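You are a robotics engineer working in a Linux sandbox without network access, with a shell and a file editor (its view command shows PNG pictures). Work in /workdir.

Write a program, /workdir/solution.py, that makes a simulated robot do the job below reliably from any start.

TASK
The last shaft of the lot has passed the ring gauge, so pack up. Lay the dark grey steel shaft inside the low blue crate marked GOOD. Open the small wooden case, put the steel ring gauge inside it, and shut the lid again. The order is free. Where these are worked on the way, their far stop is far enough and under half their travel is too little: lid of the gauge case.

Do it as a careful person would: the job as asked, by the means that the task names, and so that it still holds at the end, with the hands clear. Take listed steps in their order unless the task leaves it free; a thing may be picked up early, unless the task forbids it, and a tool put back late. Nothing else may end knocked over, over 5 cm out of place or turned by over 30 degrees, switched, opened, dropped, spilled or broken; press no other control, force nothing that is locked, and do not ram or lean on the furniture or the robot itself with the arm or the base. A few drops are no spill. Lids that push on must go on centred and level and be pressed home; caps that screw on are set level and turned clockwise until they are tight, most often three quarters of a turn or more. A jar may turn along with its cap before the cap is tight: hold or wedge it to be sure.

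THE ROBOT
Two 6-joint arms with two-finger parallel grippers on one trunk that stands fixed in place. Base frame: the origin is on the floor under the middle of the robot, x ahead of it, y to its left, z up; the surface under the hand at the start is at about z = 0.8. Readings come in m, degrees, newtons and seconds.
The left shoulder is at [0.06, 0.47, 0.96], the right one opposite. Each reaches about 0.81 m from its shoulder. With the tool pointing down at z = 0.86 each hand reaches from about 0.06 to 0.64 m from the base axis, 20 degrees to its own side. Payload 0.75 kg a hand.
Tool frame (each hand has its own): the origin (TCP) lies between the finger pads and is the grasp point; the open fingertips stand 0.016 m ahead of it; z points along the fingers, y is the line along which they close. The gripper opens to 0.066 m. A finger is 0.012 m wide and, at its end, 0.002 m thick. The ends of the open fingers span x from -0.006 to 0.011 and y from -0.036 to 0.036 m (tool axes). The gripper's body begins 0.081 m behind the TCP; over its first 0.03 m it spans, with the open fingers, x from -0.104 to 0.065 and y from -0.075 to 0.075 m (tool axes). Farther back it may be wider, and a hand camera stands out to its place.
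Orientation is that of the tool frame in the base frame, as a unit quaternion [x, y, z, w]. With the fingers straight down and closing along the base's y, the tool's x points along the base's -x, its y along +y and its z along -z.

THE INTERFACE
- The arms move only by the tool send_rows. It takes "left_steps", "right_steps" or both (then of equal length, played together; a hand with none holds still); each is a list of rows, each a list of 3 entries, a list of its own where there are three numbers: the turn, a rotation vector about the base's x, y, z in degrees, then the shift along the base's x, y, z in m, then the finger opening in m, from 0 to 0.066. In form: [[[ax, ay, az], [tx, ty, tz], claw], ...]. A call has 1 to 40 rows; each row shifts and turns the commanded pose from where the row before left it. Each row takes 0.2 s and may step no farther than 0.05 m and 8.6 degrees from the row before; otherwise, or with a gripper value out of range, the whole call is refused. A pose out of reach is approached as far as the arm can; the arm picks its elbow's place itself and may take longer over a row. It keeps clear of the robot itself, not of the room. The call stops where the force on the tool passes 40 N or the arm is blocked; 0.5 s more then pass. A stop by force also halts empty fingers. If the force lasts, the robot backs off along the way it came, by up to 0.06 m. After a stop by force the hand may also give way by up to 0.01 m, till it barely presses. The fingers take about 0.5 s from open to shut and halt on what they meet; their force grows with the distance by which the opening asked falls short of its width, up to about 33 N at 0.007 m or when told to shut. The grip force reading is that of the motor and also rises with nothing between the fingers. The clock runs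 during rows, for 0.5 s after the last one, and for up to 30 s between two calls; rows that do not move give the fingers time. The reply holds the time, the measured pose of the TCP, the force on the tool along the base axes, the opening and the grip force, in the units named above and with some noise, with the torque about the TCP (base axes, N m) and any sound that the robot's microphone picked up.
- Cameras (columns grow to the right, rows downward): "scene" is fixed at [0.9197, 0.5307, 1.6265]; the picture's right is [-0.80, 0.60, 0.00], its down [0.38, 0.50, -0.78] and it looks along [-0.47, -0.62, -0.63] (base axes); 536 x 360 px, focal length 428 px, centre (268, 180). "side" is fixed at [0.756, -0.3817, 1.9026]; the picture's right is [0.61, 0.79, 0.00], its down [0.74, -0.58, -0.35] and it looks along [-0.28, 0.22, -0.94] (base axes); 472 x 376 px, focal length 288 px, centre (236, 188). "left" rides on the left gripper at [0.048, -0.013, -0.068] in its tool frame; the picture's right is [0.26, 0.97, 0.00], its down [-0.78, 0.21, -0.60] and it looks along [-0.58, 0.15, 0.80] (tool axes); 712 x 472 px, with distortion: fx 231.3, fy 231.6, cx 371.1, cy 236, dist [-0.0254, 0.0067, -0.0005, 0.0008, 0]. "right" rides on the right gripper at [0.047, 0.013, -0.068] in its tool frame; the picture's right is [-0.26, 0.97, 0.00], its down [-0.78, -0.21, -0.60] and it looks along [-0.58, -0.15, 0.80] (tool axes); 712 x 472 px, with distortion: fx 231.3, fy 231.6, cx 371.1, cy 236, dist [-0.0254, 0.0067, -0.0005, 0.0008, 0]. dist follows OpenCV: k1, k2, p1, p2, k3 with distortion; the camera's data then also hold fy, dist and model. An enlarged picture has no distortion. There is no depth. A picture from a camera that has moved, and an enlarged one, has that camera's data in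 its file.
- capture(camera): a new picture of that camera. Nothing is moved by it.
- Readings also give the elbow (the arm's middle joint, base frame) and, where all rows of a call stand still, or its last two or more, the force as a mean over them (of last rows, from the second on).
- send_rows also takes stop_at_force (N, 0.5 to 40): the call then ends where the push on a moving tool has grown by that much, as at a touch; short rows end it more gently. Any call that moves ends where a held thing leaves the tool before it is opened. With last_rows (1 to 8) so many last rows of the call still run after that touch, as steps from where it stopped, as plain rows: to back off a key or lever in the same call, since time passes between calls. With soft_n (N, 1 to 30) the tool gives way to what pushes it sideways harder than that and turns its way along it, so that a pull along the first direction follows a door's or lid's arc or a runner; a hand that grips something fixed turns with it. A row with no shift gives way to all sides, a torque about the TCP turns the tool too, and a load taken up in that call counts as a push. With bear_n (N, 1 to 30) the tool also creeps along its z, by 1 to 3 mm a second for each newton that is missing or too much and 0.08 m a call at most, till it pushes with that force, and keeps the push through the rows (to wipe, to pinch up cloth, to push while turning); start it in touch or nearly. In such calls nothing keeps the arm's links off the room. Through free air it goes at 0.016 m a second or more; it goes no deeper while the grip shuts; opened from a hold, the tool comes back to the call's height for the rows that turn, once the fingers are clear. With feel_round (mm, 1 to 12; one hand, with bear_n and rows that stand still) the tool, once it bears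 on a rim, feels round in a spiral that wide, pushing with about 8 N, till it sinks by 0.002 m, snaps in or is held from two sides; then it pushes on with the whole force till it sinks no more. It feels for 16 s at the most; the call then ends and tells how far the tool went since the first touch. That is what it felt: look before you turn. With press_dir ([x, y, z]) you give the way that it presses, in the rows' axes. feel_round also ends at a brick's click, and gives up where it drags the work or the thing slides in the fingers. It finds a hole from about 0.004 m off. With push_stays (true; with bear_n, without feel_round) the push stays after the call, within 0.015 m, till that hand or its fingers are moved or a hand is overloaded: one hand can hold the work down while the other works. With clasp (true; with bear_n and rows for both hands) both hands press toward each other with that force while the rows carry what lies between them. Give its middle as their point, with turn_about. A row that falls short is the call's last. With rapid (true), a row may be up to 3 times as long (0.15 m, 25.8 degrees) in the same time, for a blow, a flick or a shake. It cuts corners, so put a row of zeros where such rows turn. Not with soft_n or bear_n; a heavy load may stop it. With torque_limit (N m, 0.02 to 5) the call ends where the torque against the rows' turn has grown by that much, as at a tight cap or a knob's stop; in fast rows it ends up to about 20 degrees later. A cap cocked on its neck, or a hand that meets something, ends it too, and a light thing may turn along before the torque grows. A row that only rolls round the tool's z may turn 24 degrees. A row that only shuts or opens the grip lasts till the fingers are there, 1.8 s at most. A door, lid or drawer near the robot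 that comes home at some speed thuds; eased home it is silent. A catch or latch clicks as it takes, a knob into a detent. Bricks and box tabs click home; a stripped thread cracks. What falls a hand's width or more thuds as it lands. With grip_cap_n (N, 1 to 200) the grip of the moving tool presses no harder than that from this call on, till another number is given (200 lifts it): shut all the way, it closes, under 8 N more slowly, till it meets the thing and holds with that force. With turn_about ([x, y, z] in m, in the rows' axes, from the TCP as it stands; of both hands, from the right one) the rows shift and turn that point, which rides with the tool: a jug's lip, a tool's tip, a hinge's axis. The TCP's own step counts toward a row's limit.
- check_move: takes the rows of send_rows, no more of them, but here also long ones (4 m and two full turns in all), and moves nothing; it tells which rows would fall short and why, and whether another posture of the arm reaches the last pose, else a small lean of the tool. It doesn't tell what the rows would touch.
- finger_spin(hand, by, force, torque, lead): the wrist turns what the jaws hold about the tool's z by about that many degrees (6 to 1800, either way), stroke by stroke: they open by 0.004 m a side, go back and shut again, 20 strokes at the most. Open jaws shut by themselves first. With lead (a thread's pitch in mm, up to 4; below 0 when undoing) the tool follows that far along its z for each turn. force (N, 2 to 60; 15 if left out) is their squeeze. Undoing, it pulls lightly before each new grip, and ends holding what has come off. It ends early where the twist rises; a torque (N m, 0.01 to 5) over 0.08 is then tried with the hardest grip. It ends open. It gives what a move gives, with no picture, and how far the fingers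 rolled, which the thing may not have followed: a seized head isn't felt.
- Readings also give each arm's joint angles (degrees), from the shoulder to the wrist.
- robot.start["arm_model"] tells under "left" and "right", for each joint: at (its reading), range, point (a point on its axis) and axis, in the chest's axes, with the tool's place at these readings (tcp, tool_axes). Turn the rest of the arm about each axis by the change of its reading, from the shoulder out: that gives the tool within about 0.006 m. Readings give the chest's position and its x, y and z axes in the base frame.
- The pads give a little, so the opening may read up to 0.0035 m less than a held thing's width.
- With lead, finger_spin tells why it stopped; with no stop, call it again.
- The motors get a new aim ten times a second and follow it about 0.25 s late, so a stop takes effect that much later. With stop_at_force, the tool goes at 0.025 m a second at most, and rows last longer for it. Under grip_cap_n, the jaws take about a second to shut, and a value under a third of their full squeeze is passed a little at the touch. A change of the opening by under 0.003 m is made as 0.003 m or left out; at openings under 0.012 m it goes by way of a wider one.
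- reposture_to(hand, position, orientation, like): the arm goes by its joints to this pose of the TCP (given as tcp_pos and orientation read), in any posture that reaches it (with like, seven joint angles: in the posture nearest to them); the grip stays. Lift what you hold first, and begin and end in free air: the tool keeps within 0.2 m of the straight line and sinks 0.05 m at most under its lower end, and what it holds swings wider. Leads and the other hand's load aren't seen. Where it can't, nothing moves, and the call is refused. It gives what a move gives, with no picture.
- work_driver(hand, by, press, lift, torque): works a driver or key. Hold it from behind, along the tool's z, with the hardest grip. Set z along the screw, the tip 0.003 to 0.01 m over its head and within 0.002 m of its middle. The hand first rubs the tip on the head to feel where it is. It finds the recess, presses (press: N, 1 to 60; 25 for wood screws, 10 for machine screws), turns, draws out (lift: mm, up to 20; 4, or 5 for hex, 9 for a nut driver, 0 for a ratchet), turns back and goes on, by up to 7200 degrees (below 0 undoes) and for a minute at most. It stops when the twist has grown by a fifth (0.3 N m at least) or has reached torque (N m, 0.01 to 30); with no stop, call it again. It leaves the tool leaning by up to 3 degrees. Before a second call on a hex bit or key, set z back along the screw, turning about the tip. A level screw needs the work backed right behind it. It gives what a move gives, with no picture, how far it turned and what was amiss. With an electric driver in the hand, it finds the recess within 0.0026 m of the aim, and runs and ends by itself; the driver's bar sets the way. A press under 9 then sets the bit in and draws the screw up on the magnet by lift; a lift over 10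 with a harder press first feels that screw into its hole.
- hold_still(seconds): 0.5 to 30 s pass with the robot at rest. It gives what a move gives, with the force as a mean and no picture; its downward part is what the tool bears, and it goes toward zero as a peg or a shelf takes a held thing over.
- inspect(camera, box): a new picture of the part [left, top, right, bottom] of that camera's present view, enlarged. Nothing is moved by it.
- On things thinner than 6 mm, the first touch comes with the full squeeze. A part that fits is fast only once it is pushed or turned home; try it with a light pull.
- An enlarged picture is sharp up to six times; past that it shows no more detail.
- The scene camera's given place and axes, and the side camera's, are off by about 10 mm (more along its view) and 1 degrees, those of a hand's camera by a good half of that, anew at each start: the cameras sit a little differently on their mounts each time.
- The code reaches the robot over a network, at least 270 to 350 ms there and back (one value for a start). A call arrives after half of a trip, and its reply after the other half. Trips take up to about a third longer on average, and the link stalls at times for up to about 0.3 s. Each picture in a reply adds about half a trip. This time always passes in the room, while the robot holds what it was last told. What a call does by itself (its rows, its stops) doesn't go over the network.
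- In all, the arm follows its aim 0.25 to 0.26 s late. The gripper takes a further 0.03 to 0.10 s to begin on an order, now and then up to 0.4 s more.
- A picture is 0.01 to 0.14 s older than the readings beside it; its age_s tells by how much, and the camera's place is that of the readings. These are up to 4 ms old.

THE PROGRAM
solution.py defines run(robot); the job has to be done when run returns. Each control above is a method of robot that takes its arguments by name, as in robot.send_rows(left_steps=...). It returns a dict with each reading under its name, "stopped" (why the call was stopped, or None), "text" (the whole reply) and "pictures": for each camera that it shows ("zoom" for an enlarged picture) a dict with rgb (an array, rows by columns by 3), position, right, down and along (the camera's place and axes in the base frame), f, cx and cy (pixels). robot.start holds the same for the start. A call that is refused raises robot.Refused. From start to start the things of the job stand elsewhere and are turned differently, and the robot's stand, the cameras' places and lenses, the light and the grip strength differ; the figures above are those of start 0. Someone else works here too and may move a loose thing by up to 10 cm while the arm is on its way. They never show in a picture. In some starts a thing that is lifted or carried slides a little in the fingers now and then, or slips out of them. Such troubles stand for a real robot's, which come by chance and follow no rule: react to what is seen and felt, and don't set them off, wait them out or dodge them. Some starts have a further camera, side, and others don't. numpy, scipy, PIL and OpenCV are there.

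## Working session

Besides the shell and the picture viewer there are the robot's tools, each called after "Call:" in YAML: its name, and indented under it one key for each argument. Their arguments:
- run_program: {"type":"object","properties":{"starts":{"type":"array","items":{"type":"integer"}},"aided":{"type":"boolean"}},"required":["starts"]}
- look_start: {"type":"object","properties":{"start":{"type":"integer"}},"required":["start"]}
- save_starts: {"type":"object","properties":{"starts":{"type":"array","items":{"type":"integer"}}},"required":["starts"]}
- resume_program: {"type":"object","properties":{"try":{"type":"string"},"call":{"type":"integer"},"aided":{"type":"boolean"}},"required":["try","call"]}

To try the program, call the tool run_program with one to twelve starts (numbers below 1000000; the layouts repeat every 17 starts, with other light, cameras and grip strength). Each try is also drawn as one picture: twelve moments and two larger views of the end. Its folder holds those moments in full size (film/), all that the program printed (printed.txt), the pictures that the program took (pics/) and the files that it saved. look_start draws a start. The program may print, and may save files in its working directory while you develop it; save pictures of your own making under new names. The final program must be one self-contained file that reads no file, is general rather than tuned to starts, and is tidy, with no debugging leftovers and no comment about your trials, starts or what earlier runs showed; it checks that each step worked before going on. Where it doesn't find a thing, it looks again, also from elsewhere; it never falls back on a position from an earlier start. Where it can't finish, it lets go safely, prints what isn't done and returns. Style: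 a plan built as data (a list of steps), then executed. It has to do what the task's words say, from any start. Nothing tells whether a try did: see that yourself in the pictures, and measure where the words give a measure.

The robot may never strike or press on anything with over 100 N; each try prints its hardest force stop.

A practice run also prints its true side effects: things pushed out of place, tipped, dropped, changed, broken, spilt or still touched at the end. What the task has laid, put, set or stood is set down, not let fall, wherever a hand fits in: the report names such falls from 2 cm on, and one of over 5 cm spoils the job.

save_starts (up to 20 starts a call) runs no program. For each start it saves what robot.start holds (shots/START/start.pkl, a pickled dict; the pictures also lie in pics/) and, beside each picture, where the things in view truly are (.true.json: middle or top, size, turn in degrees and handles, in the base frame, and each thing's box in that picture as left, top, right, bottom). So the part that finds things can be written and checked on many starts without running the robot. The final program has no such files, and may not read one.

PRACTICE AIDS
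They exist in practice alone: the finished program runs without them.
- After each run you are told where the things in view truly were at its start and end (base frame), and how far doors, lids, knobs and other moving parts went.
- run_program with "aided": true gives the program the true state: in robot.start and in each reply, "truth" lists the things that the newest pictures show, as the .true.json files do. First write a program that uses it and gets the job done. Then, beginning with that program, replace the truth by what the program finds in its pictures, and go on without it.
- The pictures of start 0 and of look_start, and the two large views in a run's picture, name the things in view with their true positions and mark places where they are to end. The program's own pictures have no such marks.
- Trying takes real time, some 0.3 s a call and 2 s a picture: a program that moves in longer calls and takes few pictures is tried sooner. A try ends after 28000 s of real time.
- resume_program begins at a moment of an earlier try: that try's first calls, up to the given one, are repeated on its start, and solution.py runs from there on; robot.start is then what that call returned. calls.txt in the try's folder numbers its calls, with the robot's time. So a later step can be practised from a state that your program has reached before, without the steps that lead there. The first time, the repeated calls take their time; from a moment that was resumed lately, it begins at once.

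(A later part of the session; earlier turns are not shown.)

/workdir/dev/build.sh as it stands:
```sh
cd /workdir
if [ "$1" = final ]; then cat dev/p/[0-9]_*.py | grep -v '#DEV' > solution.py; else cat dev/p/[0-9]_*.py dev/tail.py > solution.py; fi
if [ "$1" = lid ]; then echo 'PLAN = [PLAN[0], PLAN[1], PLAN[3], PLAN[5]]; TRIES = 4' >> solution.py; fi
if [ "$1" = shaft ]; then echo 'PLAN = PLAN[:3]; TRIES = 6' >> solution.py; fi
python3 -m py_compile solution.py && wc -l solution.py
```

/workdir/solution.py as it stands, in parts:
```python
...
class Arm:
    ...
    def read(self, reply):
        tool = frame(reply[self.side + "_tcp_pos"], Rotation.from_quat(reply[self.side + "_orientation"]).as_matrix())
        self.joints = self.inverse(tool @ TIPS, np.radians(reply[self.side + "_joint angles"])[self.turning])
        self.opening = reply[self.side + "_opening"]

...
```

Call:
run_program:
  starts: [40014,40048]
  aided: true

```text
start 40014: the program ran to its end; ended at 107 s after 32 calls; force stops 0; side effects: dark steel shaft was let fall 2 cm into its place; picture: runs/045_start40014/film.png
truly, at the start (base frame, m): dark steel shaft middle [0.344, -0.127, 0.805], turned -179.0 degrees; crate for good shafts top [0.797, -0.198, 0.814], turned 91.0 degrees; lid of the gauge case middle [0.336, 0.191, 0.824], turned to -0.0 degrees (shut 0.0, open 105.0); 10 mm GO ring gauge middle [0.46, 0.009, 0.805], turned -56.0 degrees; gauge case top [0.335, 0.191, 0.806], turned 66.0 degrees; wooden gauge case middle [0.335, 0.191, 0.81], turned 66.0 degrees; dial arm middle [0.588, 0.116, 0.925], turned to -0.0 degrees (shut 0.0, open 100.0); dial plunger middle [0.575, 0.12, 0.874], slid to -0.0 (shut 0.0, open 0.008); steel shaft middle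 [0.622, -0.2, 0.819], turned 91.0 degrees; steel shaft middle [0.632, -0.2, 0.819], turned 91.0 degrees
truly, at the end (base frame, m): dark steel shaft middle [0.764, -0.231, 0.819], turned -141.0 degrees; crate for good shafts top [0.797, -0.198, 0.814], turned 91.0 degrees; lid of the gauge case middle [0.336, 0.191, 0.824], turned to -0.0 degrees (shut 0.0, open 105.0); 10 mm GO ring gauge middle [0.46, 0.009, 0.805], turned -56.0 degrees; gauge case top [0.335, 0.191, 0.806], turned 66.0 degrees; steel shaft middle [0.622, -0.2, 0.819], turned 91.0 degrees; steel shaft middle [0.632, -0.2, 0.819], turned 91.0 degrees; steel shaft middle [0.642, -0.2, 0.819], turned 91.0 degrees; crate for good shafts middle [0.797, -0.198, 0.837], turned 91.0 degrees; wooden gauge case middle [0.335, 0.191, 0.81], turned 66.0 degrees; reject crate middle [0.62, -0.54, 0.837], turned -90.0 degrees; dial arm middle [0.588, 0.116, 0.925], turned to -0.0 degrees (shut 0.0, open 100.0); steel shaft middle [0.651, 0.544, 0.805], turned 180.0 degrees; steel shaft middle [0.647, 0.575, 0.805], turned 180.0 degrees; steel shaft middle [0.66, 0.554, 0.805], turned 180.0 degrees; red-marked steel shaft middle [0.662, 0.565, 0.805], turned 180.0 degrees
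truly, parts that move: lid of the gauge case turns from 0 (shut) to 105 (open) degrees: -0 at the start, -0 to -0 on the way, -0 at the end; dial arm turns from 0 (shut) to 100 (open) degrees: -0 at the start, -0 to -0 on the way, -0 at the end; dial plunger slides from 0 (shut) to 8 (open) mm: -0 at the start, -0 to -0 on the way, -0 at the end; right bench drawer slides from 0 (shut) to 340 (open) mm: 0 at the start, 0 to 0 on the way, 0 at the end; digital scale tare button slides from 0 (shut) to 2 (open) mm: -0 at the start, -0 to -0 on the way, -0 at the end

start 40048: the program ran to its end; ended at 105 s after 31 calls; force stops 0; side effects: dark steel shaft was let fall 2 cm into its place; picture: runs/045_start40048/film.png
truly, at the start (base frame, m): dark steel shaft middle [0.344, -0.127, 0.805], turned -179.0 degrees; crate for good shafts top [0.797, -0.198, 0.814], turned 91.0 degrees; lid of the gauge case middle [0.336, 0.191, 0.824], turned to -0.0 degrees (shut 0.0, open 105.0); 10 mm GO ring gauge middle [0.46, 0.009, 0.805], turned -56.0 degrees; gauge case top [0.335, 0.191, 0.806], turned 66.0 degrees; dial needle middle [0.564, 0.12, 0.931], turned to -0.1 degrees (shut 0.0, open 576.0); wooden gauge case middle [0.335, 0.191, 0.81], turned 66.0 degrees; dial arm middle [0.588, 0.116, 0.925], turned to -0.0 degrees (shut 0.0, open 100.0); dial plunger middle [0.575, 0.12, 0.874], slid to -0.0 (shut 0.0, open 0.008); steel shaft middle [0.622, -0.2, 0.819], turned 91.0 degrees; steel shaft middle [0.632, -0.2, 0.819], turned 91.0 degrees; steel shaft middle [0.642, -0.2, 0.819], turned 91.0 degrees
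truly, at the end (base frame, m): dark steel shaft middle [0.765, -0.226, 0.819], turned -141.0 degrees; crate for good shafts top [0.797, -0.198, 0.814], turned 91.0 degrees; lid of the gauge case middle [0.336, 0.191, 0.824], turned to -0.0 degrees (shut 0.0, open 105.0); 10 mm GO ring gauge middle [0.46, 0.009, 0.805], turned -56.0 degrees; gauge case top [0.335, 0.191, 0.806], turned 66.0 degrees; steel shaft middle [0.622, -0.2, 0.819], turned 91.0 degrees; steel shaft middle [0.632, -0.2, 0.819], turned 91.0 degrees; steel shaft middle [0.642, -0.2, 0.819], turned 91.0 degrees; crate for good shafts middle [0.797, -0.198, 0.837], turned 91.0 degrees; wooden gauge case middle [0.335, 0.191, 0.81], turned 66.0 degrees; reject crate middle [0.62, -0.54, 0.837], turned -90.0 degrees; dial arm middle [0.588, 0.116, 0.925], turned to -0.0 degrees (shut 0.0, open 100.0); steel shaft middle [0.651, 0.544, 0.805], turned -180.0 degrees; steel shaft middle [0.647, 0.575, 0.805], turned 180.0 degrees; steel shaft middle [0.659, 0.554, 0.805], turned -180.0 degrees; digital scale tare button middle [0.804, -0.595, 0.819], slid to -0.0 (shut 0.0, open 0.002)
truly, parts that move: lid of the gauge case turns from 0 (shut) to 105 (open) degrees: -0 at the start, -0 to -0 on the way, -0 at the end; dial needle turns from 0 (shut) to 576 (open) degrees: -0.1 at the start, -0.1 to -0.1 on the way, -0.1 at the end; dial arm turns from 0 (shut) to 100 (open) degrees: -0 at the start, -0 to -0 on the way, -0 at the end; dial plunger slides from 0 (shut) to 8 (open) mm: -0 at the start, -0 to -0 on the way, -0 at the end; digital scale tare button slides from 0 (shut) to 2 (open) mm: -0 at the start, -0 to -0 on the way, -0 at the end
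```

```bash
cd /workdir; rm -rf dev/p_v7; cp -r dev/p dev/p_v7; bash dev/build.sh final; cp solution.py dev/solution_v7.py; awk 'length>120' solution.py; grep -nE "DEV|KEEP|TRUTH|open\(|pickle|print\(" solution.py; python3 - <<'F'
import ast,re
s=open('/workdir/solution.py').read(); t=ast.parse(s)
names=[n.name for n in ast.walk(t) if isinstance(n,(ast.FunctionDef,ast.ClassDef))]+[x.id for n in t.body if isinstance(n,ast.Assign) for y in n.targets for x in ast.walk(y) if isinstance(x,ast.Name)]
print('unused:',[n for n in set(names) if len(re.findall(r'\b'+n+r'\b',s))<2 and not n.startswith('__')])
F
md5sum solution.py
```

```text
1450 solution.py
1435:            print(f"{step.words}: {trouble}")
1450:    print("Not done: " + "; ".join(undone) if undone else "All is packed up.")
unused: ['run']
e2b808a38c639ae7132361ce67156d34  solution.py
```

Call:
run_program:
  starts: [50000,50001,50002,50003,50004,50005,50006,50007,50008]

```text
start 50000: the program ran to its end; ended at 297 s after 109 calls; force stops 0; side effects: none; picture: runs/046_start50000/film.png
truly, at the start (base frame, m): dark steel shaft middle [0.433, -0.277, 0.805], turned -141.0 degrees; crate for good shafts top [0.78, -0.37, 0.814], turned -90.0 degrees; lid of the gauge case middle [0.359, 0.191, 0.824], turned to -0.0 degrees (shut 0.0, open 105.0); 10 mm GO ring gauge middle [0.532, -0.02, 0.805], turned -58.0 degrees; gauge case top [0.36, 0.191, 0.806], turned -72.0 degrees; wooden gauge case middle [0.36, 0.191, 0.81], turned -72.0 degrees; dial needle middle [0.614, -0.03, 0.931], turned to -0.1 degrees (shut 0.0, open 576.0); dial arm middle [0.638, -0.034, 0.925], turned to -0.0 degrees (shut 0.0, open 100.0); dial plunger middle [0.625, -0.03, 0.874], slid to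 -0.0 (shut 0.0, open 0.008)
truly, at the end (base frame, m): dark steel shaft middle [0.753, -0.38, 0.819], turned 135.0 degrees; crate for good shafts top [0.78, -0.37, 0.814], turned -90.0 degrees; lid of the gauge case middle [0.358, 0.19, 0.824], turned to -0.0 degrees (shut 0.0, open 105.0); 10 mm GO ring gauge middle [0.352, 0.188, 0.811], turned 11.0 degrees; gauge case top [0.359, 0.19, 0.806], turned -69.0 degrees; wooden gauge case middle [0.359, 0.19, 0.81], turned -69.0 degrees; right bench drawer middle [0.443, -0.53, 0.652], slid to 0.0 (shut 0.0, open 0.34); steel shaft middle [0.697, 0.425, 0.805], turned 180.0 degrees; steel shaft middle [0.697, 0.456, 0.805], turned -180.0 degrees; steel shaft middle [0.698, 0.446, 0.805], turned -180.0 degrees; steel shaft middle [0.701, 0.394, 0.805], turned -180.0 degrees; yellow-marked steel shaft middle [0.707, 0.465, 0.805], turned 180.0 degrees; steel shaft middle [0.709, 0.404, 0.805], turned -180.0 degrees; red-marked steel shaft middle [0.712, 0.415, 0.805], turned -180.0 degrees; steel shaft middle [0.712, 0.436, 0.805], turned -180.0 degrees
truly, parts that move: lid of the gauge case turns from 0 (shut) to 105 (open) degrees: -0 at the start, -0 to 105 on the way, -0 at the end; dial needle turns from 0 (shut) to 576 (open) degrees: -0.1 at the start, -0.1 to -0.1 on the way, -0.1 at the end; dial arm turns from 0 (shut) to 100 (open) degrees: -0 at the start, -0 to -0 on the way, -0 at the end; dial plunger slides from 0 (shut) to 8 (open) mm: -0 at the start, -0 to -0 on the way, -0 at the end; left bench drawer slides from 0 (shut) to 340 (open) mm: 0 at the start, 0 to 0 on the way, 0 at the end; right bench drawer slides from 0 (shut) to 340 (open) mm: 0 at the start, 0 to 0 on the way, 0 at the end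; sliding jaw of the caliper slides from 0 (shut) to 130 (open) mm: 20 at the start, 20 to 20 on the way, 20 at the end
All is packed up.

start 50001: the program ran to its end; ended at 283 s after 106 calls; force stops 0; side effects: none; picture: runs/046_start50001/film.png
truly, at the start (base frame, m): dark steel shaft middle [0.308, -0.141, 0.805], turned -94.0 degrees; crate for good shafts top [0.73, -0.27, 0.814], turned -90.0 degrees; lid of the gauge case middle [0.319, 0.116, 0.824], turned to -0.0 degrees (shut 0.0, open 105.0); 10 mm GO ring gauge middle [0.476, -0.024, 0.805], turned -79.0 degrees; gauge case top [0.319, 0.117, 0.806], turned -31.0 degrees; wooden gauge case middle [0.319, 0.117, 0.81], turned -31.0 degrees; dial arm middle [0.588, 0.066, 0.925], turned to -0.0 degrees (shut 0.0, open 100.0); dial plunger middle [0.575, 0.07, 0.874], slid to -0.0 (shut 0.0, open 0.008)
truly, at the end (base frame, m): dark steel shaft middle [0.696, -0.271, 0.819], turned 130.0 degrees; crate for good shafts top [0.73, -0.27, 0.814], turned -90.0 degrees; lid of the gauge case middle [0.316, 0.121, 0.824], turned to -0.0 degrees (shut 0.0, open 105.0); 10 mm GO ring gauge middle [0.313, 0.117, 0.811], turned -71.0 degrees; gauge case top [0.316, 0.122, 0.806], turned -30.0 degrees; wooden gauge case middle [0.316, 0.122, 0.81], turned -30.0 degrees; reject crate middle [0.62, -0.59, 0.837], turned -90.0 degrees; steel shaft middle [0.651, 0.494, 0.805], turned -180.0 degrees; steel shaft middle [0.647, 0.525, 0.805], turned 180.0 degrees; steel shaft middle [0.659, 0.504, 0.805], turned -180.0 degrees; steel shaft middle [0.648, 0.546, 0.805], turned -180.0 degrees; steel shaft middle [0.647, 0.556, 0.805], turned -180.0 degrees; red-marked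 steel shaft middle [0.662, 0.515, 0.805], turned -180.0 degrees; steel shaft middle [0.662, 0.536, 0.805], turned -180.0 degrees; yellow-marked steel shaft middle [0.657, 0.565, 0.805], turned 180.0 degrees; dial needle middle [0.564, 0.07, 0.931], turned to -0.1 degrees (shut 0.0, open 576.0)
truly, parts that move: lid of the gauge case turns from 0 (shut) to 105 (open) degrees: -0 at the start, -0 to 105 on the way, -0 at the end; dial arm turns from 0 (shut) to 100 (open) degrees: -0 at the start, -0 to -0 on the way, -0 at the end; dial plunger slides from 0 (shut) to 8 (open) mm: -0 at the start, -0 to -0 on the way, -0 at the end; dial needle turns from 0 (shut) to 576 (open) degrees: -0.1 at the start, -0.1 to -0.1 on the way, -0.1 at the end; digital scale tare button slides from 0 (shut) to 2 (open) mm: -0 at the start, -0 to -0 on the way, -0 at the end; sliding jaw of the caliper slides from 0 (shut) to 130 (open) mm: 20 at the start, 20 to 20 on the way, 20 at the end
All is packed up.

start 50002: the program ran to its end; ended at 354 s after 153 calls; force stops 0; side effects: none; picture: runs/046_start50002/film.png
truly, at the start (base frame, m): dark steel shaft middle [0.329, -0.269, 0.805], turned 32.0 degrees; crate for good shafts top [0.73, -0.32, 0.814], turned -90.0 degrees; lid of the gauge case middle [0.434, 0.073, 0.824], turned to -0.0 degrees (shut 0.0, open 105.0); 10 mm GO ring gauge middle [0.353, -0.147, 0.805], turned -68.0 degrees; gauge case top [0.435, 0.073, 0.806], turned -136.0 degrees; wooden gauge case middle [0.435, 0.073, 0.81], turned -136.0 degrees; dial arm middle [0.588, 0.016, 0.925], turned to -0.0 degrees (shut 0.0, open 100.0); dial plunger middle [0.575, 0.02, 0.874], slid to -0.0 (shut 0.0, open 0.008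)
truly, at the end (base frame, m): dark steel shaft middle [0.693, -0.312, 0.819], turned -51.0 degrees; crate for good shafts top [0.73, -0.32, 0.814], turned -90.0 degrees; lid of the gauge case middle [0.434, 0.07, 0.824], turned to -0.0 degrees (shut 0.0, open 105.0); 10 mm GO ring gauge middle [0.432, 0.073, 0.811], turned -59.0 degrees; gauge case top [0.434, 0.07, 0.806], turned -136.0 degrees; steel shaft middle [0.651, 0.444, 0.805], turned 180.0 degrees; steel shaft middle [0.647, 0.475, 0.805], turned 180.0 degrees; steel shaft middle [0.648, 0.495, 0.805], turned 180.0 degrees; steel shaft middle [0.647, 0.506, 0.805], turned 180.0 degrees; steel shaft middle [0.659, 0.454, 0.805], turned 180.0 degrees; red-marked steel shaft middle [0.662, 0.465, 0.805], turned 180.0 degrees; steel shaft middle [0.662, 0.485, 0.805], turned 180.0 degrees; reject crate middle [0.62, -0.64, 0.837], turned -90.0 degrees; yellow-marked steel shaft middle [0.657, 0.515, 0.805], turned 180.0 degrees; wooden gauge case middle [0.434, 0.07, 0.81], turned -136.0 degrees
truly, parts that move: lid of the gauge case turns from 0 (shut) to 105 (open) degrees: -0 at the start, -0 to 105 on the way, -0 at the end; dial arm turns from 0 (shut) to 100 (open) degrees: -0 at the start, -0 to -0 on the way, -0 at the end; dial plunger slides from 0 (shut) to 8 (open) mm: -0 at the start, -0 to -0 on the way, -0 at the end; right bench drawer slides from 0 (shut) to 340 (open) mm: 0 at the start, 0 to 0 on the way, 0 at the end; dial needle turns from 0 (shut) to 576 (open) degrees: -0.1 at the start, -0.1 to -0.1 on the way, -0.1 at the end; digital scale tare button slides from 0 (shut) to 2 (open) mm: -0 at the start, -0 to -0 on the way, -0 at the end; sliding jaw of the caliper slides from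 0 (shut) to 130 (open) mm: 20 at the start, 20 to 20 on the way, 20 at the end
All is packed up.

start 50003: the program ran to its end; ended at 299 s after 111 calls; force stops 0; side effects: none; picture: runs/046_start50003/film.png
truly, at the start (base frame, m): dark steel shaft middle [0.266, -0.088, 0.805], turned 72.0 degrees; crate for good shafts top [0.73, -0.37, 0.814], turned -90.0 degrees; lid of the gauge case middle [0.345, 0.173, 0.824], turned to -0.0 degrees (shut 0.0, open 105.0); 10 mm GO ring gauge middle [0.415, -0.075, 0.805], turned -18.0 degrees; gauge case top [0.344, 0.173, 0.806], turned 55.0 degrees; dial needle middle [0.564, -0.03, 0.931], turned to -0.1 degrees (shut 0.0, open 576.0); wooden gauge case middle [0.344, 0.173, 0.81], turned 55.0 degrees; dial arm middle [0.588, -0.034, 0.925], turned to -0.0 degrees (shut 0.0, open 100.0); dial plunger middle [0.575, -0.03, 0.874], slid to -0.0 (shut 0.0, open 0.008)
truly, at the end (base frame, m): dark steel shaft middle [0.694, -0.369, 0.819], turned -50.0 degrees; crate for good shafts top [0.73, -0.37, 0.814], turned -90.0 degrees; lid of the gauge case middle [0.342, 0.176, 0.824], turned to -0.0 degrees (shut 0.0, open 105.0); 10 mm GO ring gauge middle [0.347, 0.173, 0.811], turned -154.0 degrees; gauge case top [0.342, 0.177, 0.806], turned 56.0 degrees; wooden gauge case middle [0.342, 0.177, 0.81], turned 56.0 degrees; steel shaft middle [0.647, 0.425, 0.805], turned 180.0 degrees; steel shaft middle [0.647, 0.456, 0.805], turned -180.0 degrees; steel shaft middle [0.648, 0.446, 0.805], turned -180.0 degrees; steel shaft middle [0.651, 0.394, 0.805], turned -180.0 degrees; yellow-marked steel shaft middle [0.657, 0.465, 0.805], turned 180.0 degrees; steel shaft middle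 [0.659, 0.404, 0.805], turned -180.0 degrees; red-marked steel shaft middle [0.662, 0.415, 0.805], turned -180.0 degrees; steel shaft middle [0.662, 0.436, 0.805], turned -180.0 degrees; reject crate middle [0.62, -0.69, 0.837], turned -90.0 degrees
truly, parts that move: lid of the gauge case turns from 0 (shut) to 105 (open) degrees: -0 at the start, -0 to 105 on the way, -0 at the end; dial needle turns from 0 (shut) to 576 (open) degrees: -0.1 at the start, -0.1 to -0.1 on the way, -0.1 at the end; dial arm turns from 0 (shut) to 100 (open) degrees: -0 at the start, -0 to -0 on the way, -0 at the end; dial plunger slides from 0 (shut) to 8 (open) mm: -0 at the start, -0 to -0 on the way, -0 at the end; sliding jaw of the caliper slides from 0 (shut) to 130 (open) mm: 20 at the start, 20 to 20 on the way, 20 at the end; right bench drawer slides from 0 (shut) to 340 (open) mm: 0 at the start, 0 to 0 on the way, 0 at the end
All is packed up.

start 50004: the program ran to its end; ended at 278 s after 108 calls; force stops 0; side effects: none; picture: runs/046_start50004/film.png
truly, at the start (base frame, m): dark steel shaft middle [0.371, -0.177, 0.805], turned 11.0 degrees; crate for good shafts top [0.73, -0.32, 0.814], turned -90.0 degrees; lid of the gauge case middle [0.284, 0.086, 0.824], turned to -0.0 degrees (shut 0.0, open 105.0); 10 mm GO ring gauge middle [0.416, -0.022, 0.805], turned -73.0 degrees; gauge case top [0.284, 0.087, 0.806], turned -16.0 degrees; wooden gauge case middle [0.284, 0.087, 0.81], turned -16.0 degrees; dial arm middle [0.588, 0.016, 0.925], turned to -0.0 degrees (shut 0.0, open 100.0); dial plunger middle [0.575, 0.02, 0.874], slid to -0.0 (shut 0.0, open 0.008)
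truly, at the end (base frame, m): dark steel shaft middle [0.692, -0.319, 0.819], turned 50.0 degrees; crate for good shafts top [0.73, -0.32, 0.814], turned -90.0 degrees; lid of the gauge case middle [0.289, 0.086, 0.824], turned to -0.0 degrees (shut 0.0, open 105.0); 10 mm GO ring gauge middle [0.289, 0.076, 0.811], turned -50.0 degrees; gauge case top [0.289, 0.087, 0.806], turned -16.0 degrees; steel shaft middle [0.647, 0.475, 0.805], turned 180.0 degrees; steel shaft middle [0.651, 0.444, 0.805], turned 180.0 degrees; steel shaft middle [0.648, 0.495, 0.805], turned 180.0 degrees; steel shaft middle [0.647, 0.506, 0.805], turned 180.0 degrees; steel shaft middle [0.659, 0.454, 0.805], turned 180.0 degrees; red-marked steel shaft middle [0.662, 0.465, 0.805], turned 180.0 degrees; steel shaft middle [0.662, 0.485, 0.805], turned 180.0 degrees; yellow-marked steel shaft middle [0.657, 0.515, 0.805], turned 180.0 degrees; reject crate middle [0.62, -0.64, 0.837], turned -90.0 degrees; wooden gauge case middle [0.289, 0.087, 0.81], turned -16.0 degrees; crate for good shafts middle [0.73, -0.32, 0.837], turned -90.0 degrees
truly, parts that move: lid of the gauge case turns from 0 (shut) to 105 (open) degrees: -0 at the start, -0 to 105 on the way, -0 at the end; dial arm turns from 0 (shut) to 100 (open) degrees: -0 at the start, -0 to -0 on the way, -0 at the end; dial plunger slides from 0 (shut) to 8 (open) mm: -0 at the start, -0 to -0 on the way, -0 at the end; right bench drawer slides from 0 (shut) to 340 (open) mm: 0 at the start, 0 to 0 on the way, 0 at the end; dial needle turns from 0 (shut) to 576 (open) degrees: -0.1 at the start, -0.1 to -0.1 on the way, -0.1 at the end; sliding jaw of the caliper slides from 0 (shut) to 130 (open) mm: 20 at the start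, 20 to 20 on the way, 20 at the end
All is packed up.

start 50005: the program ran to its end; ended at 290 s after 108 calls; force stops 0; side effects: none; picture: runs/046_start50005/film.png
truly, at the start (base frame, m): dark steel shaft middle [0.285, -0.216, 0.805], turned 77.0 degrees; crate for good shafts top [0.73, -0.37, 0.814], turned -90.0 degrees; lid of the gauge case middle [0.361, 0.132, 0.824], turned to -0.0 degrees (shut 0.0, open 105.0); 10 mm GO ring gauge middle [0.407, -0.09, 0.805], turned -106.0 degrees; gauge case top [0.361, 0.133, 0.806], turned -16.0 degrees; wooden gauge case middle [0.361, 0.133, 0.81], turned -16.0 degrees; dial arm middle [0.588, -0.034, 0.925], turned to -0.0 degrees (shut 0.0, open 100.0); dial plunger middle [0.575, -0.03, 0.874], slid to -0.0 (shut 0.0, open 0.008)
truly, at the end (base frame, m): dark steel shaft middle [0.69, -0.362, 0.819], turned -50.0 degrees; crate for good shafts top [0.73, -0.37, 0.814], turned -90.0 degrees; lid of the gauge case middle [0.364, 0.133, 0.824], turned to -0.0 degrees (shut 0.0, open 105.0); 10 mm GO ring gauge middle [0.363, 0.129, 0.811], turned 27.0 degrees; gauge case top [0.365, 0.134, 0.806], turned -16.0 degrees; wooden gauge case middle [0.365, 0.134, 0.81], turned -16.0 degrees; steel shaft middle [0.647, 0.425, 0.805], turned 180.0 degrees; steel shaft middle [0.647, 0.456, 0.805], turned -180.0 degrees; steel shaft middle [0.648, 0.446, 0.805], turned -180.0 degrees; steel shaft middle [0.651, 0.394, 0.805], turned -180.0 degrees; yellow-marked steel shaft middle [0.657, 0.465, 0.805], turned 180.0 degrees; steel shaft middle [0.659, 0.404, 0.805], turned -180.0 degrees; red-marked steel shaft middle [0.662, 0.415, 0.805], turned -180.0 degrees; steel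 shaft middle [0.662, 0.436, 0.805], turned -180.0 degrees; left bench drawer middle [0.393, 0.63, 0.652], slid to 0.0 (shut 0.0, open 0.34); reject crate middle [0.62, -0.69, 0.837], turned -90.0 degrees
truly, parts that move: lid of the gauge case turns from 0 (shut) to 105 (open) degrees: -0 at the start, -0 to 105 on the way, -0 at the end; dial arm turns from 0 (shut) to 100 (open) degrees: -0 at the start, -0 to -0 on the way, -0 at the end; dial plunger slides from 0 (shut) to 8 (open) mm: -0 at the start, -0 to -0 on the way, -0 at the end; right bench drawer slides from 0 (shut) to 340 (open) mm: 0 at the start, 0 to 0 on the way, 0 at the end; left bench drawer slides from 0 (shut) to 340 (open) mm: 0 at the start, 0 to 0 on the way, 0 at the end; dial needle turns from 0 (shut) to 576 (open) degrees: -0.1 at the start, -0.1 to -0.1 on the way, -0.1 at the end; sliding jaw of the caliper slides from 0 (shut) to 130 (open) mm: 20 at the start, 20 to 20 on the way, 20 at the end
All is packed up.

start 50006: the program ran to its end; ended at 344 s after 126 calls; force stops 0; side effects: none; picture: runs/046_start50006/film.png
truly, at the start (base frame, m): dark steel shaft middle [0.337, -0.188, 0.805], turned -99.0 degrees; crate for good shafts top [0.73, -0.32, 0.814], turned -90.0 degrees; lid of the gauge case middle [0.373, 0.078, 0.824], turned to -0.0 degrees (shut 0.0, open 105.0); 10 mm GO ring gauge middle [0.412, -0.08, 0.805], turned 107.0 degrees; gauge case top [0.373, 0.077, 0.806], turned 146.0 degrees; wooden gauge case middle [0.373, 0.077, 0.81], turned 146.0 degrees; dial needle middle [0.564, 0.02, 0.931], turned to -0.1 degrees (shut 0.0, open 576.0); dial arm middle [0.588, 0.016, 0.925], turned to -0.0 degrees (shut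 0.0, open 100.0); dial plunger middle [0.575, 0.02, 0.874], slid to -0.0 (shut 0.0, open 0.008)
truly, at the end (base frame, m): dark steel shaft middle [0.695, -0.318, 0.819], turned 130.0 degrees; crate for good shafts top [0.73, -0.32, 0.814], turned -90.0 degrees; lid of the gauge case middle [0.377, 0.075, 0.824], turned to -0.0 degrees (shut 0.0, open 105.0); 10 mm GO ring gauge middle [0.378, 0.077, 0.811], turned -55.0 degrees; gauge case top [0.376, 0.074, 0.806], turned 146.0 degrees; steel shaft middle [0.647, 0.475, 0.805], turned 180.0 degrees; steel shaft middle [0.651, 0.444, 0.805], turned 180.0 degrees; steel shaft middle [0.659, 0.454, 0.805], turned 180.0 degrees; red-marked steel shaft middle [0.662, 0.465, 0.805], turned 180.0 degrees; steel shaft middle [0.662, 0.485, 0.805], turned 180.0 degrees; reject crate middle [0.62, -0.64, 0.837], turned -90.0 degrees; wooden gauge case middle [0.376, 0.074, 0.81], turned 146.0 degrees
truly, parts that move: lid of the gauge case turns from 0 (shut) to 105 (open) degrees: -0 at the start, -0 to 105 on the way, -0 at the end; dial needle turns from 0 (shut) to 576 (open) degrees: -0.1 at the start, -0.1 to -0.1 on the way, -0.1 at the end; dial arm turns from 0 (shut) to 100 (open) degrees: -0 at the start, -0 to -0 on the way, -0 at the end; dial plunger slides from 0 (shut) to 8 (open) mm: -0 at the start, -0 to -0 on the way, -0 at the end; digital scale tare button slides from 0 (shut) to 2 (open) mm: -0 at the start, -0 to -0 on the way, -0 at the end; sliding jaw of the caliper slides from 0 (shut) to 130 (open) mm: 20 at the start, 20 to 20 on the way, 20 at the end
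All is packed up.

start 50007: the program ran to its end; ended at 333 s after 126 calls; force stops 0; side effects: none; picture: runs/046_start50007/film.png
truly, at the start (base frame, m): dark steel shaft middle [0.365, -0.213, 0.805], turned 122.0 degrees; crate for good shafts top [0.73, -0.32, 0.814], turned -90.0 degrees; lid of the gauge case middle [0.39, 0.254, 0.824], turned to -0.0 degrees (shut 0.0, open 105.0); 10 mm GO ring gauge middle [0.486, -0.091, 0.805], turned -89.0 degrees; gauge case top [0.391, 0.254, 0.806], turned -87.0 degrees; wooden gauge case middle [0.391, 0.254, 0.81], turned -87.0 degrees; dial needle middle [0.564, 0.02, 0.931], turned to -0.1 degrees (shut 0.0, open 576.0); dial arm middle [0.588, 0.016, 0.925], turned to -0.0 degrees (shut 0.0, open 100.0); steel shaft middle [0.651, 0.444, 0.805], turned 180.0 degrees; steel shaft middle [0.659, 0.454, 0.805], turned 180.0 degrees
truly, at the end (base frame, m): dark steel shaft middle [0.689, -0.323, 0.819], turned -50.0 degrees; crate for good shafts top [0.73, -0.32, 0.814], turned -90.0 degrees; lid of the gauge case middle [0.392, 0.252, 0.824], turned to -0.0 degrees (shut 0.0, open 105.0); 10 mm GO ring gauge middle [0.389, 0.25, 0.811], turned -104.0 degrees; gauge case top [0.393, 0.252, 0.806], turned -85.0 degrees; wooden gauge case middle [0.393, 0.252, 0.81], turned -85.0 degrees; steel shaft middle [0.647, 0.475, 0.805], turned 180.0 degrees; steel shaft middle [0.651, 0.444, 0.805], turned 180.0 degrees; steel shaft middle [0.648, 0.495, 0.805], turned 180.0 degrees; steel shaft middle [0.647, 0.506, 0.805], turned 180.0 degrees; steel shaft middle [0.659, 0.454, 0.805], turned 180.0 degrees; red-marked steel shaft middle [0.662, 0.465, 0.805], turned 180.0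 degrees; steel shaft middle [0.662, 0.485, 0.805], turned 180.0 degrees; yellow-marked steel shaft middle [0.657, 0.515, 0.805], turned 180.0 degrees; reject crate middle [0.62, -0.64, 0.837], turned -90.0 degrees; crate for good shafts middle [0.73, -0.32, 0.837], turned -90.0 degrees
truly, parts that move: lid of the gauge case turns from 0 (shut) to 105 (open) degrees: -0 at the start, -0 to 105 on the way, -0 at the end; dial needle turns from 0 (shut) to 576 (open) degrees: -0.1 at the start, -0.1 to -0.1 on the way, -0.1 at the end; dial arm turns from 0 (shut) to 100 (open) degrees: -0 at the start, -0 to -0 on the way, -0 at the end; dial plunger slides from 0 (shut) to 8 (open) mm: -0 at the start, -0 to -0 on the way, -0 at the end; sliding jaw of the caliper slides from 0 (shut) to 130 (open) mm: 20 at the start, 20 to 20 on the way, 20 at the end
All is packed up.

start 50008: the program ran to its end; ended at 374 s after 154 calls; force stops 0; side effects: none; picture: runs/046_start50008/film.png
truly, at the start (base frame, m): dark steel shaft middle [0.344, -0.114, 0.805], turned -130.0 degrees; crate for good shafts top [0.78, -0.32, 0.814], turned -90.0 degrees; lid of the gauge case middle [0.455, 0.127, 0.824], turned to -0.0 degrees (shut 0.0, open 105.0); 10 mm GO ring gauge middle [0.465, -0.186, 0.805], turned 143.0 degrees; gauge case top [0.454, 0.127, 0.806], turned 67.0 degrees; wooden gauge case middle [0.454, 0.127, 0.81], turned 67.0 degrees; dial arm middle [0.638, 0.016, 0.925], turned to -0.0 degrees (shut 0.0, open 100.0); dial plunger middle [0.625, 0.02, 0.874], slid to -0.0 (shut 0.0, open 0.008)
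truly, at the end (base frame, m): dark steel shaft middle [0.746, -0.323, 0.819], turned 135.0 degrees; crate for good shafts top [0.78, -0.32, 0.814], turned -90.0 degrees; lid of the gauge case middle [0.447, 0.13, 0.824], turned to -0.0 degrees (shut 0.0, open 105.0); 10 mm GO ring gauge middle [0.455, 0.145, 0.811], turned -70.0 degrees; gauge case top [0.447, 0.13, 0.806], turned 65.0 degrees; wooden gauge case middle [0.447, 0.13, 0.81], turned 65.0 degrees; right bench drawer middle [0.443, -0.48, 0.652], slid to 0.0 (shut 0.0, open 0.34); reject crate middle [0.67, -0.64, 0.837], turned -90.0 degrees
truly, parts that move: lid of the gauge case turns from 0 (shut) to 105 (open) degrees: -0 at the start, -0 to 105 on the way, -0 at the end; dial arm turns from 0 (shut) to 100 (open) degrees: -0 at the start, -0 to -0 on the way, -0 at the end; dial plunger slides from 0 (shut) to 8 (open) mm: -0 at the start, -0 to -0 on the way, -0 at the end; right bench drawer slides from 0 (shut) to 340 (open) mm: 0 at the start, 0 to 0 on the way, 0 at the end; dial needle turns from 0 (shut) to 576 (open) degrees: -0.1 at the start, -0.1 to -0.1 on the way, -0.1 at the end; sliding jaw of the caliper slides from 0 (shut) to 130 (open) mm: 20 at the start, 20 to 20 on the way, 20 at the end
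All is packed up.
```

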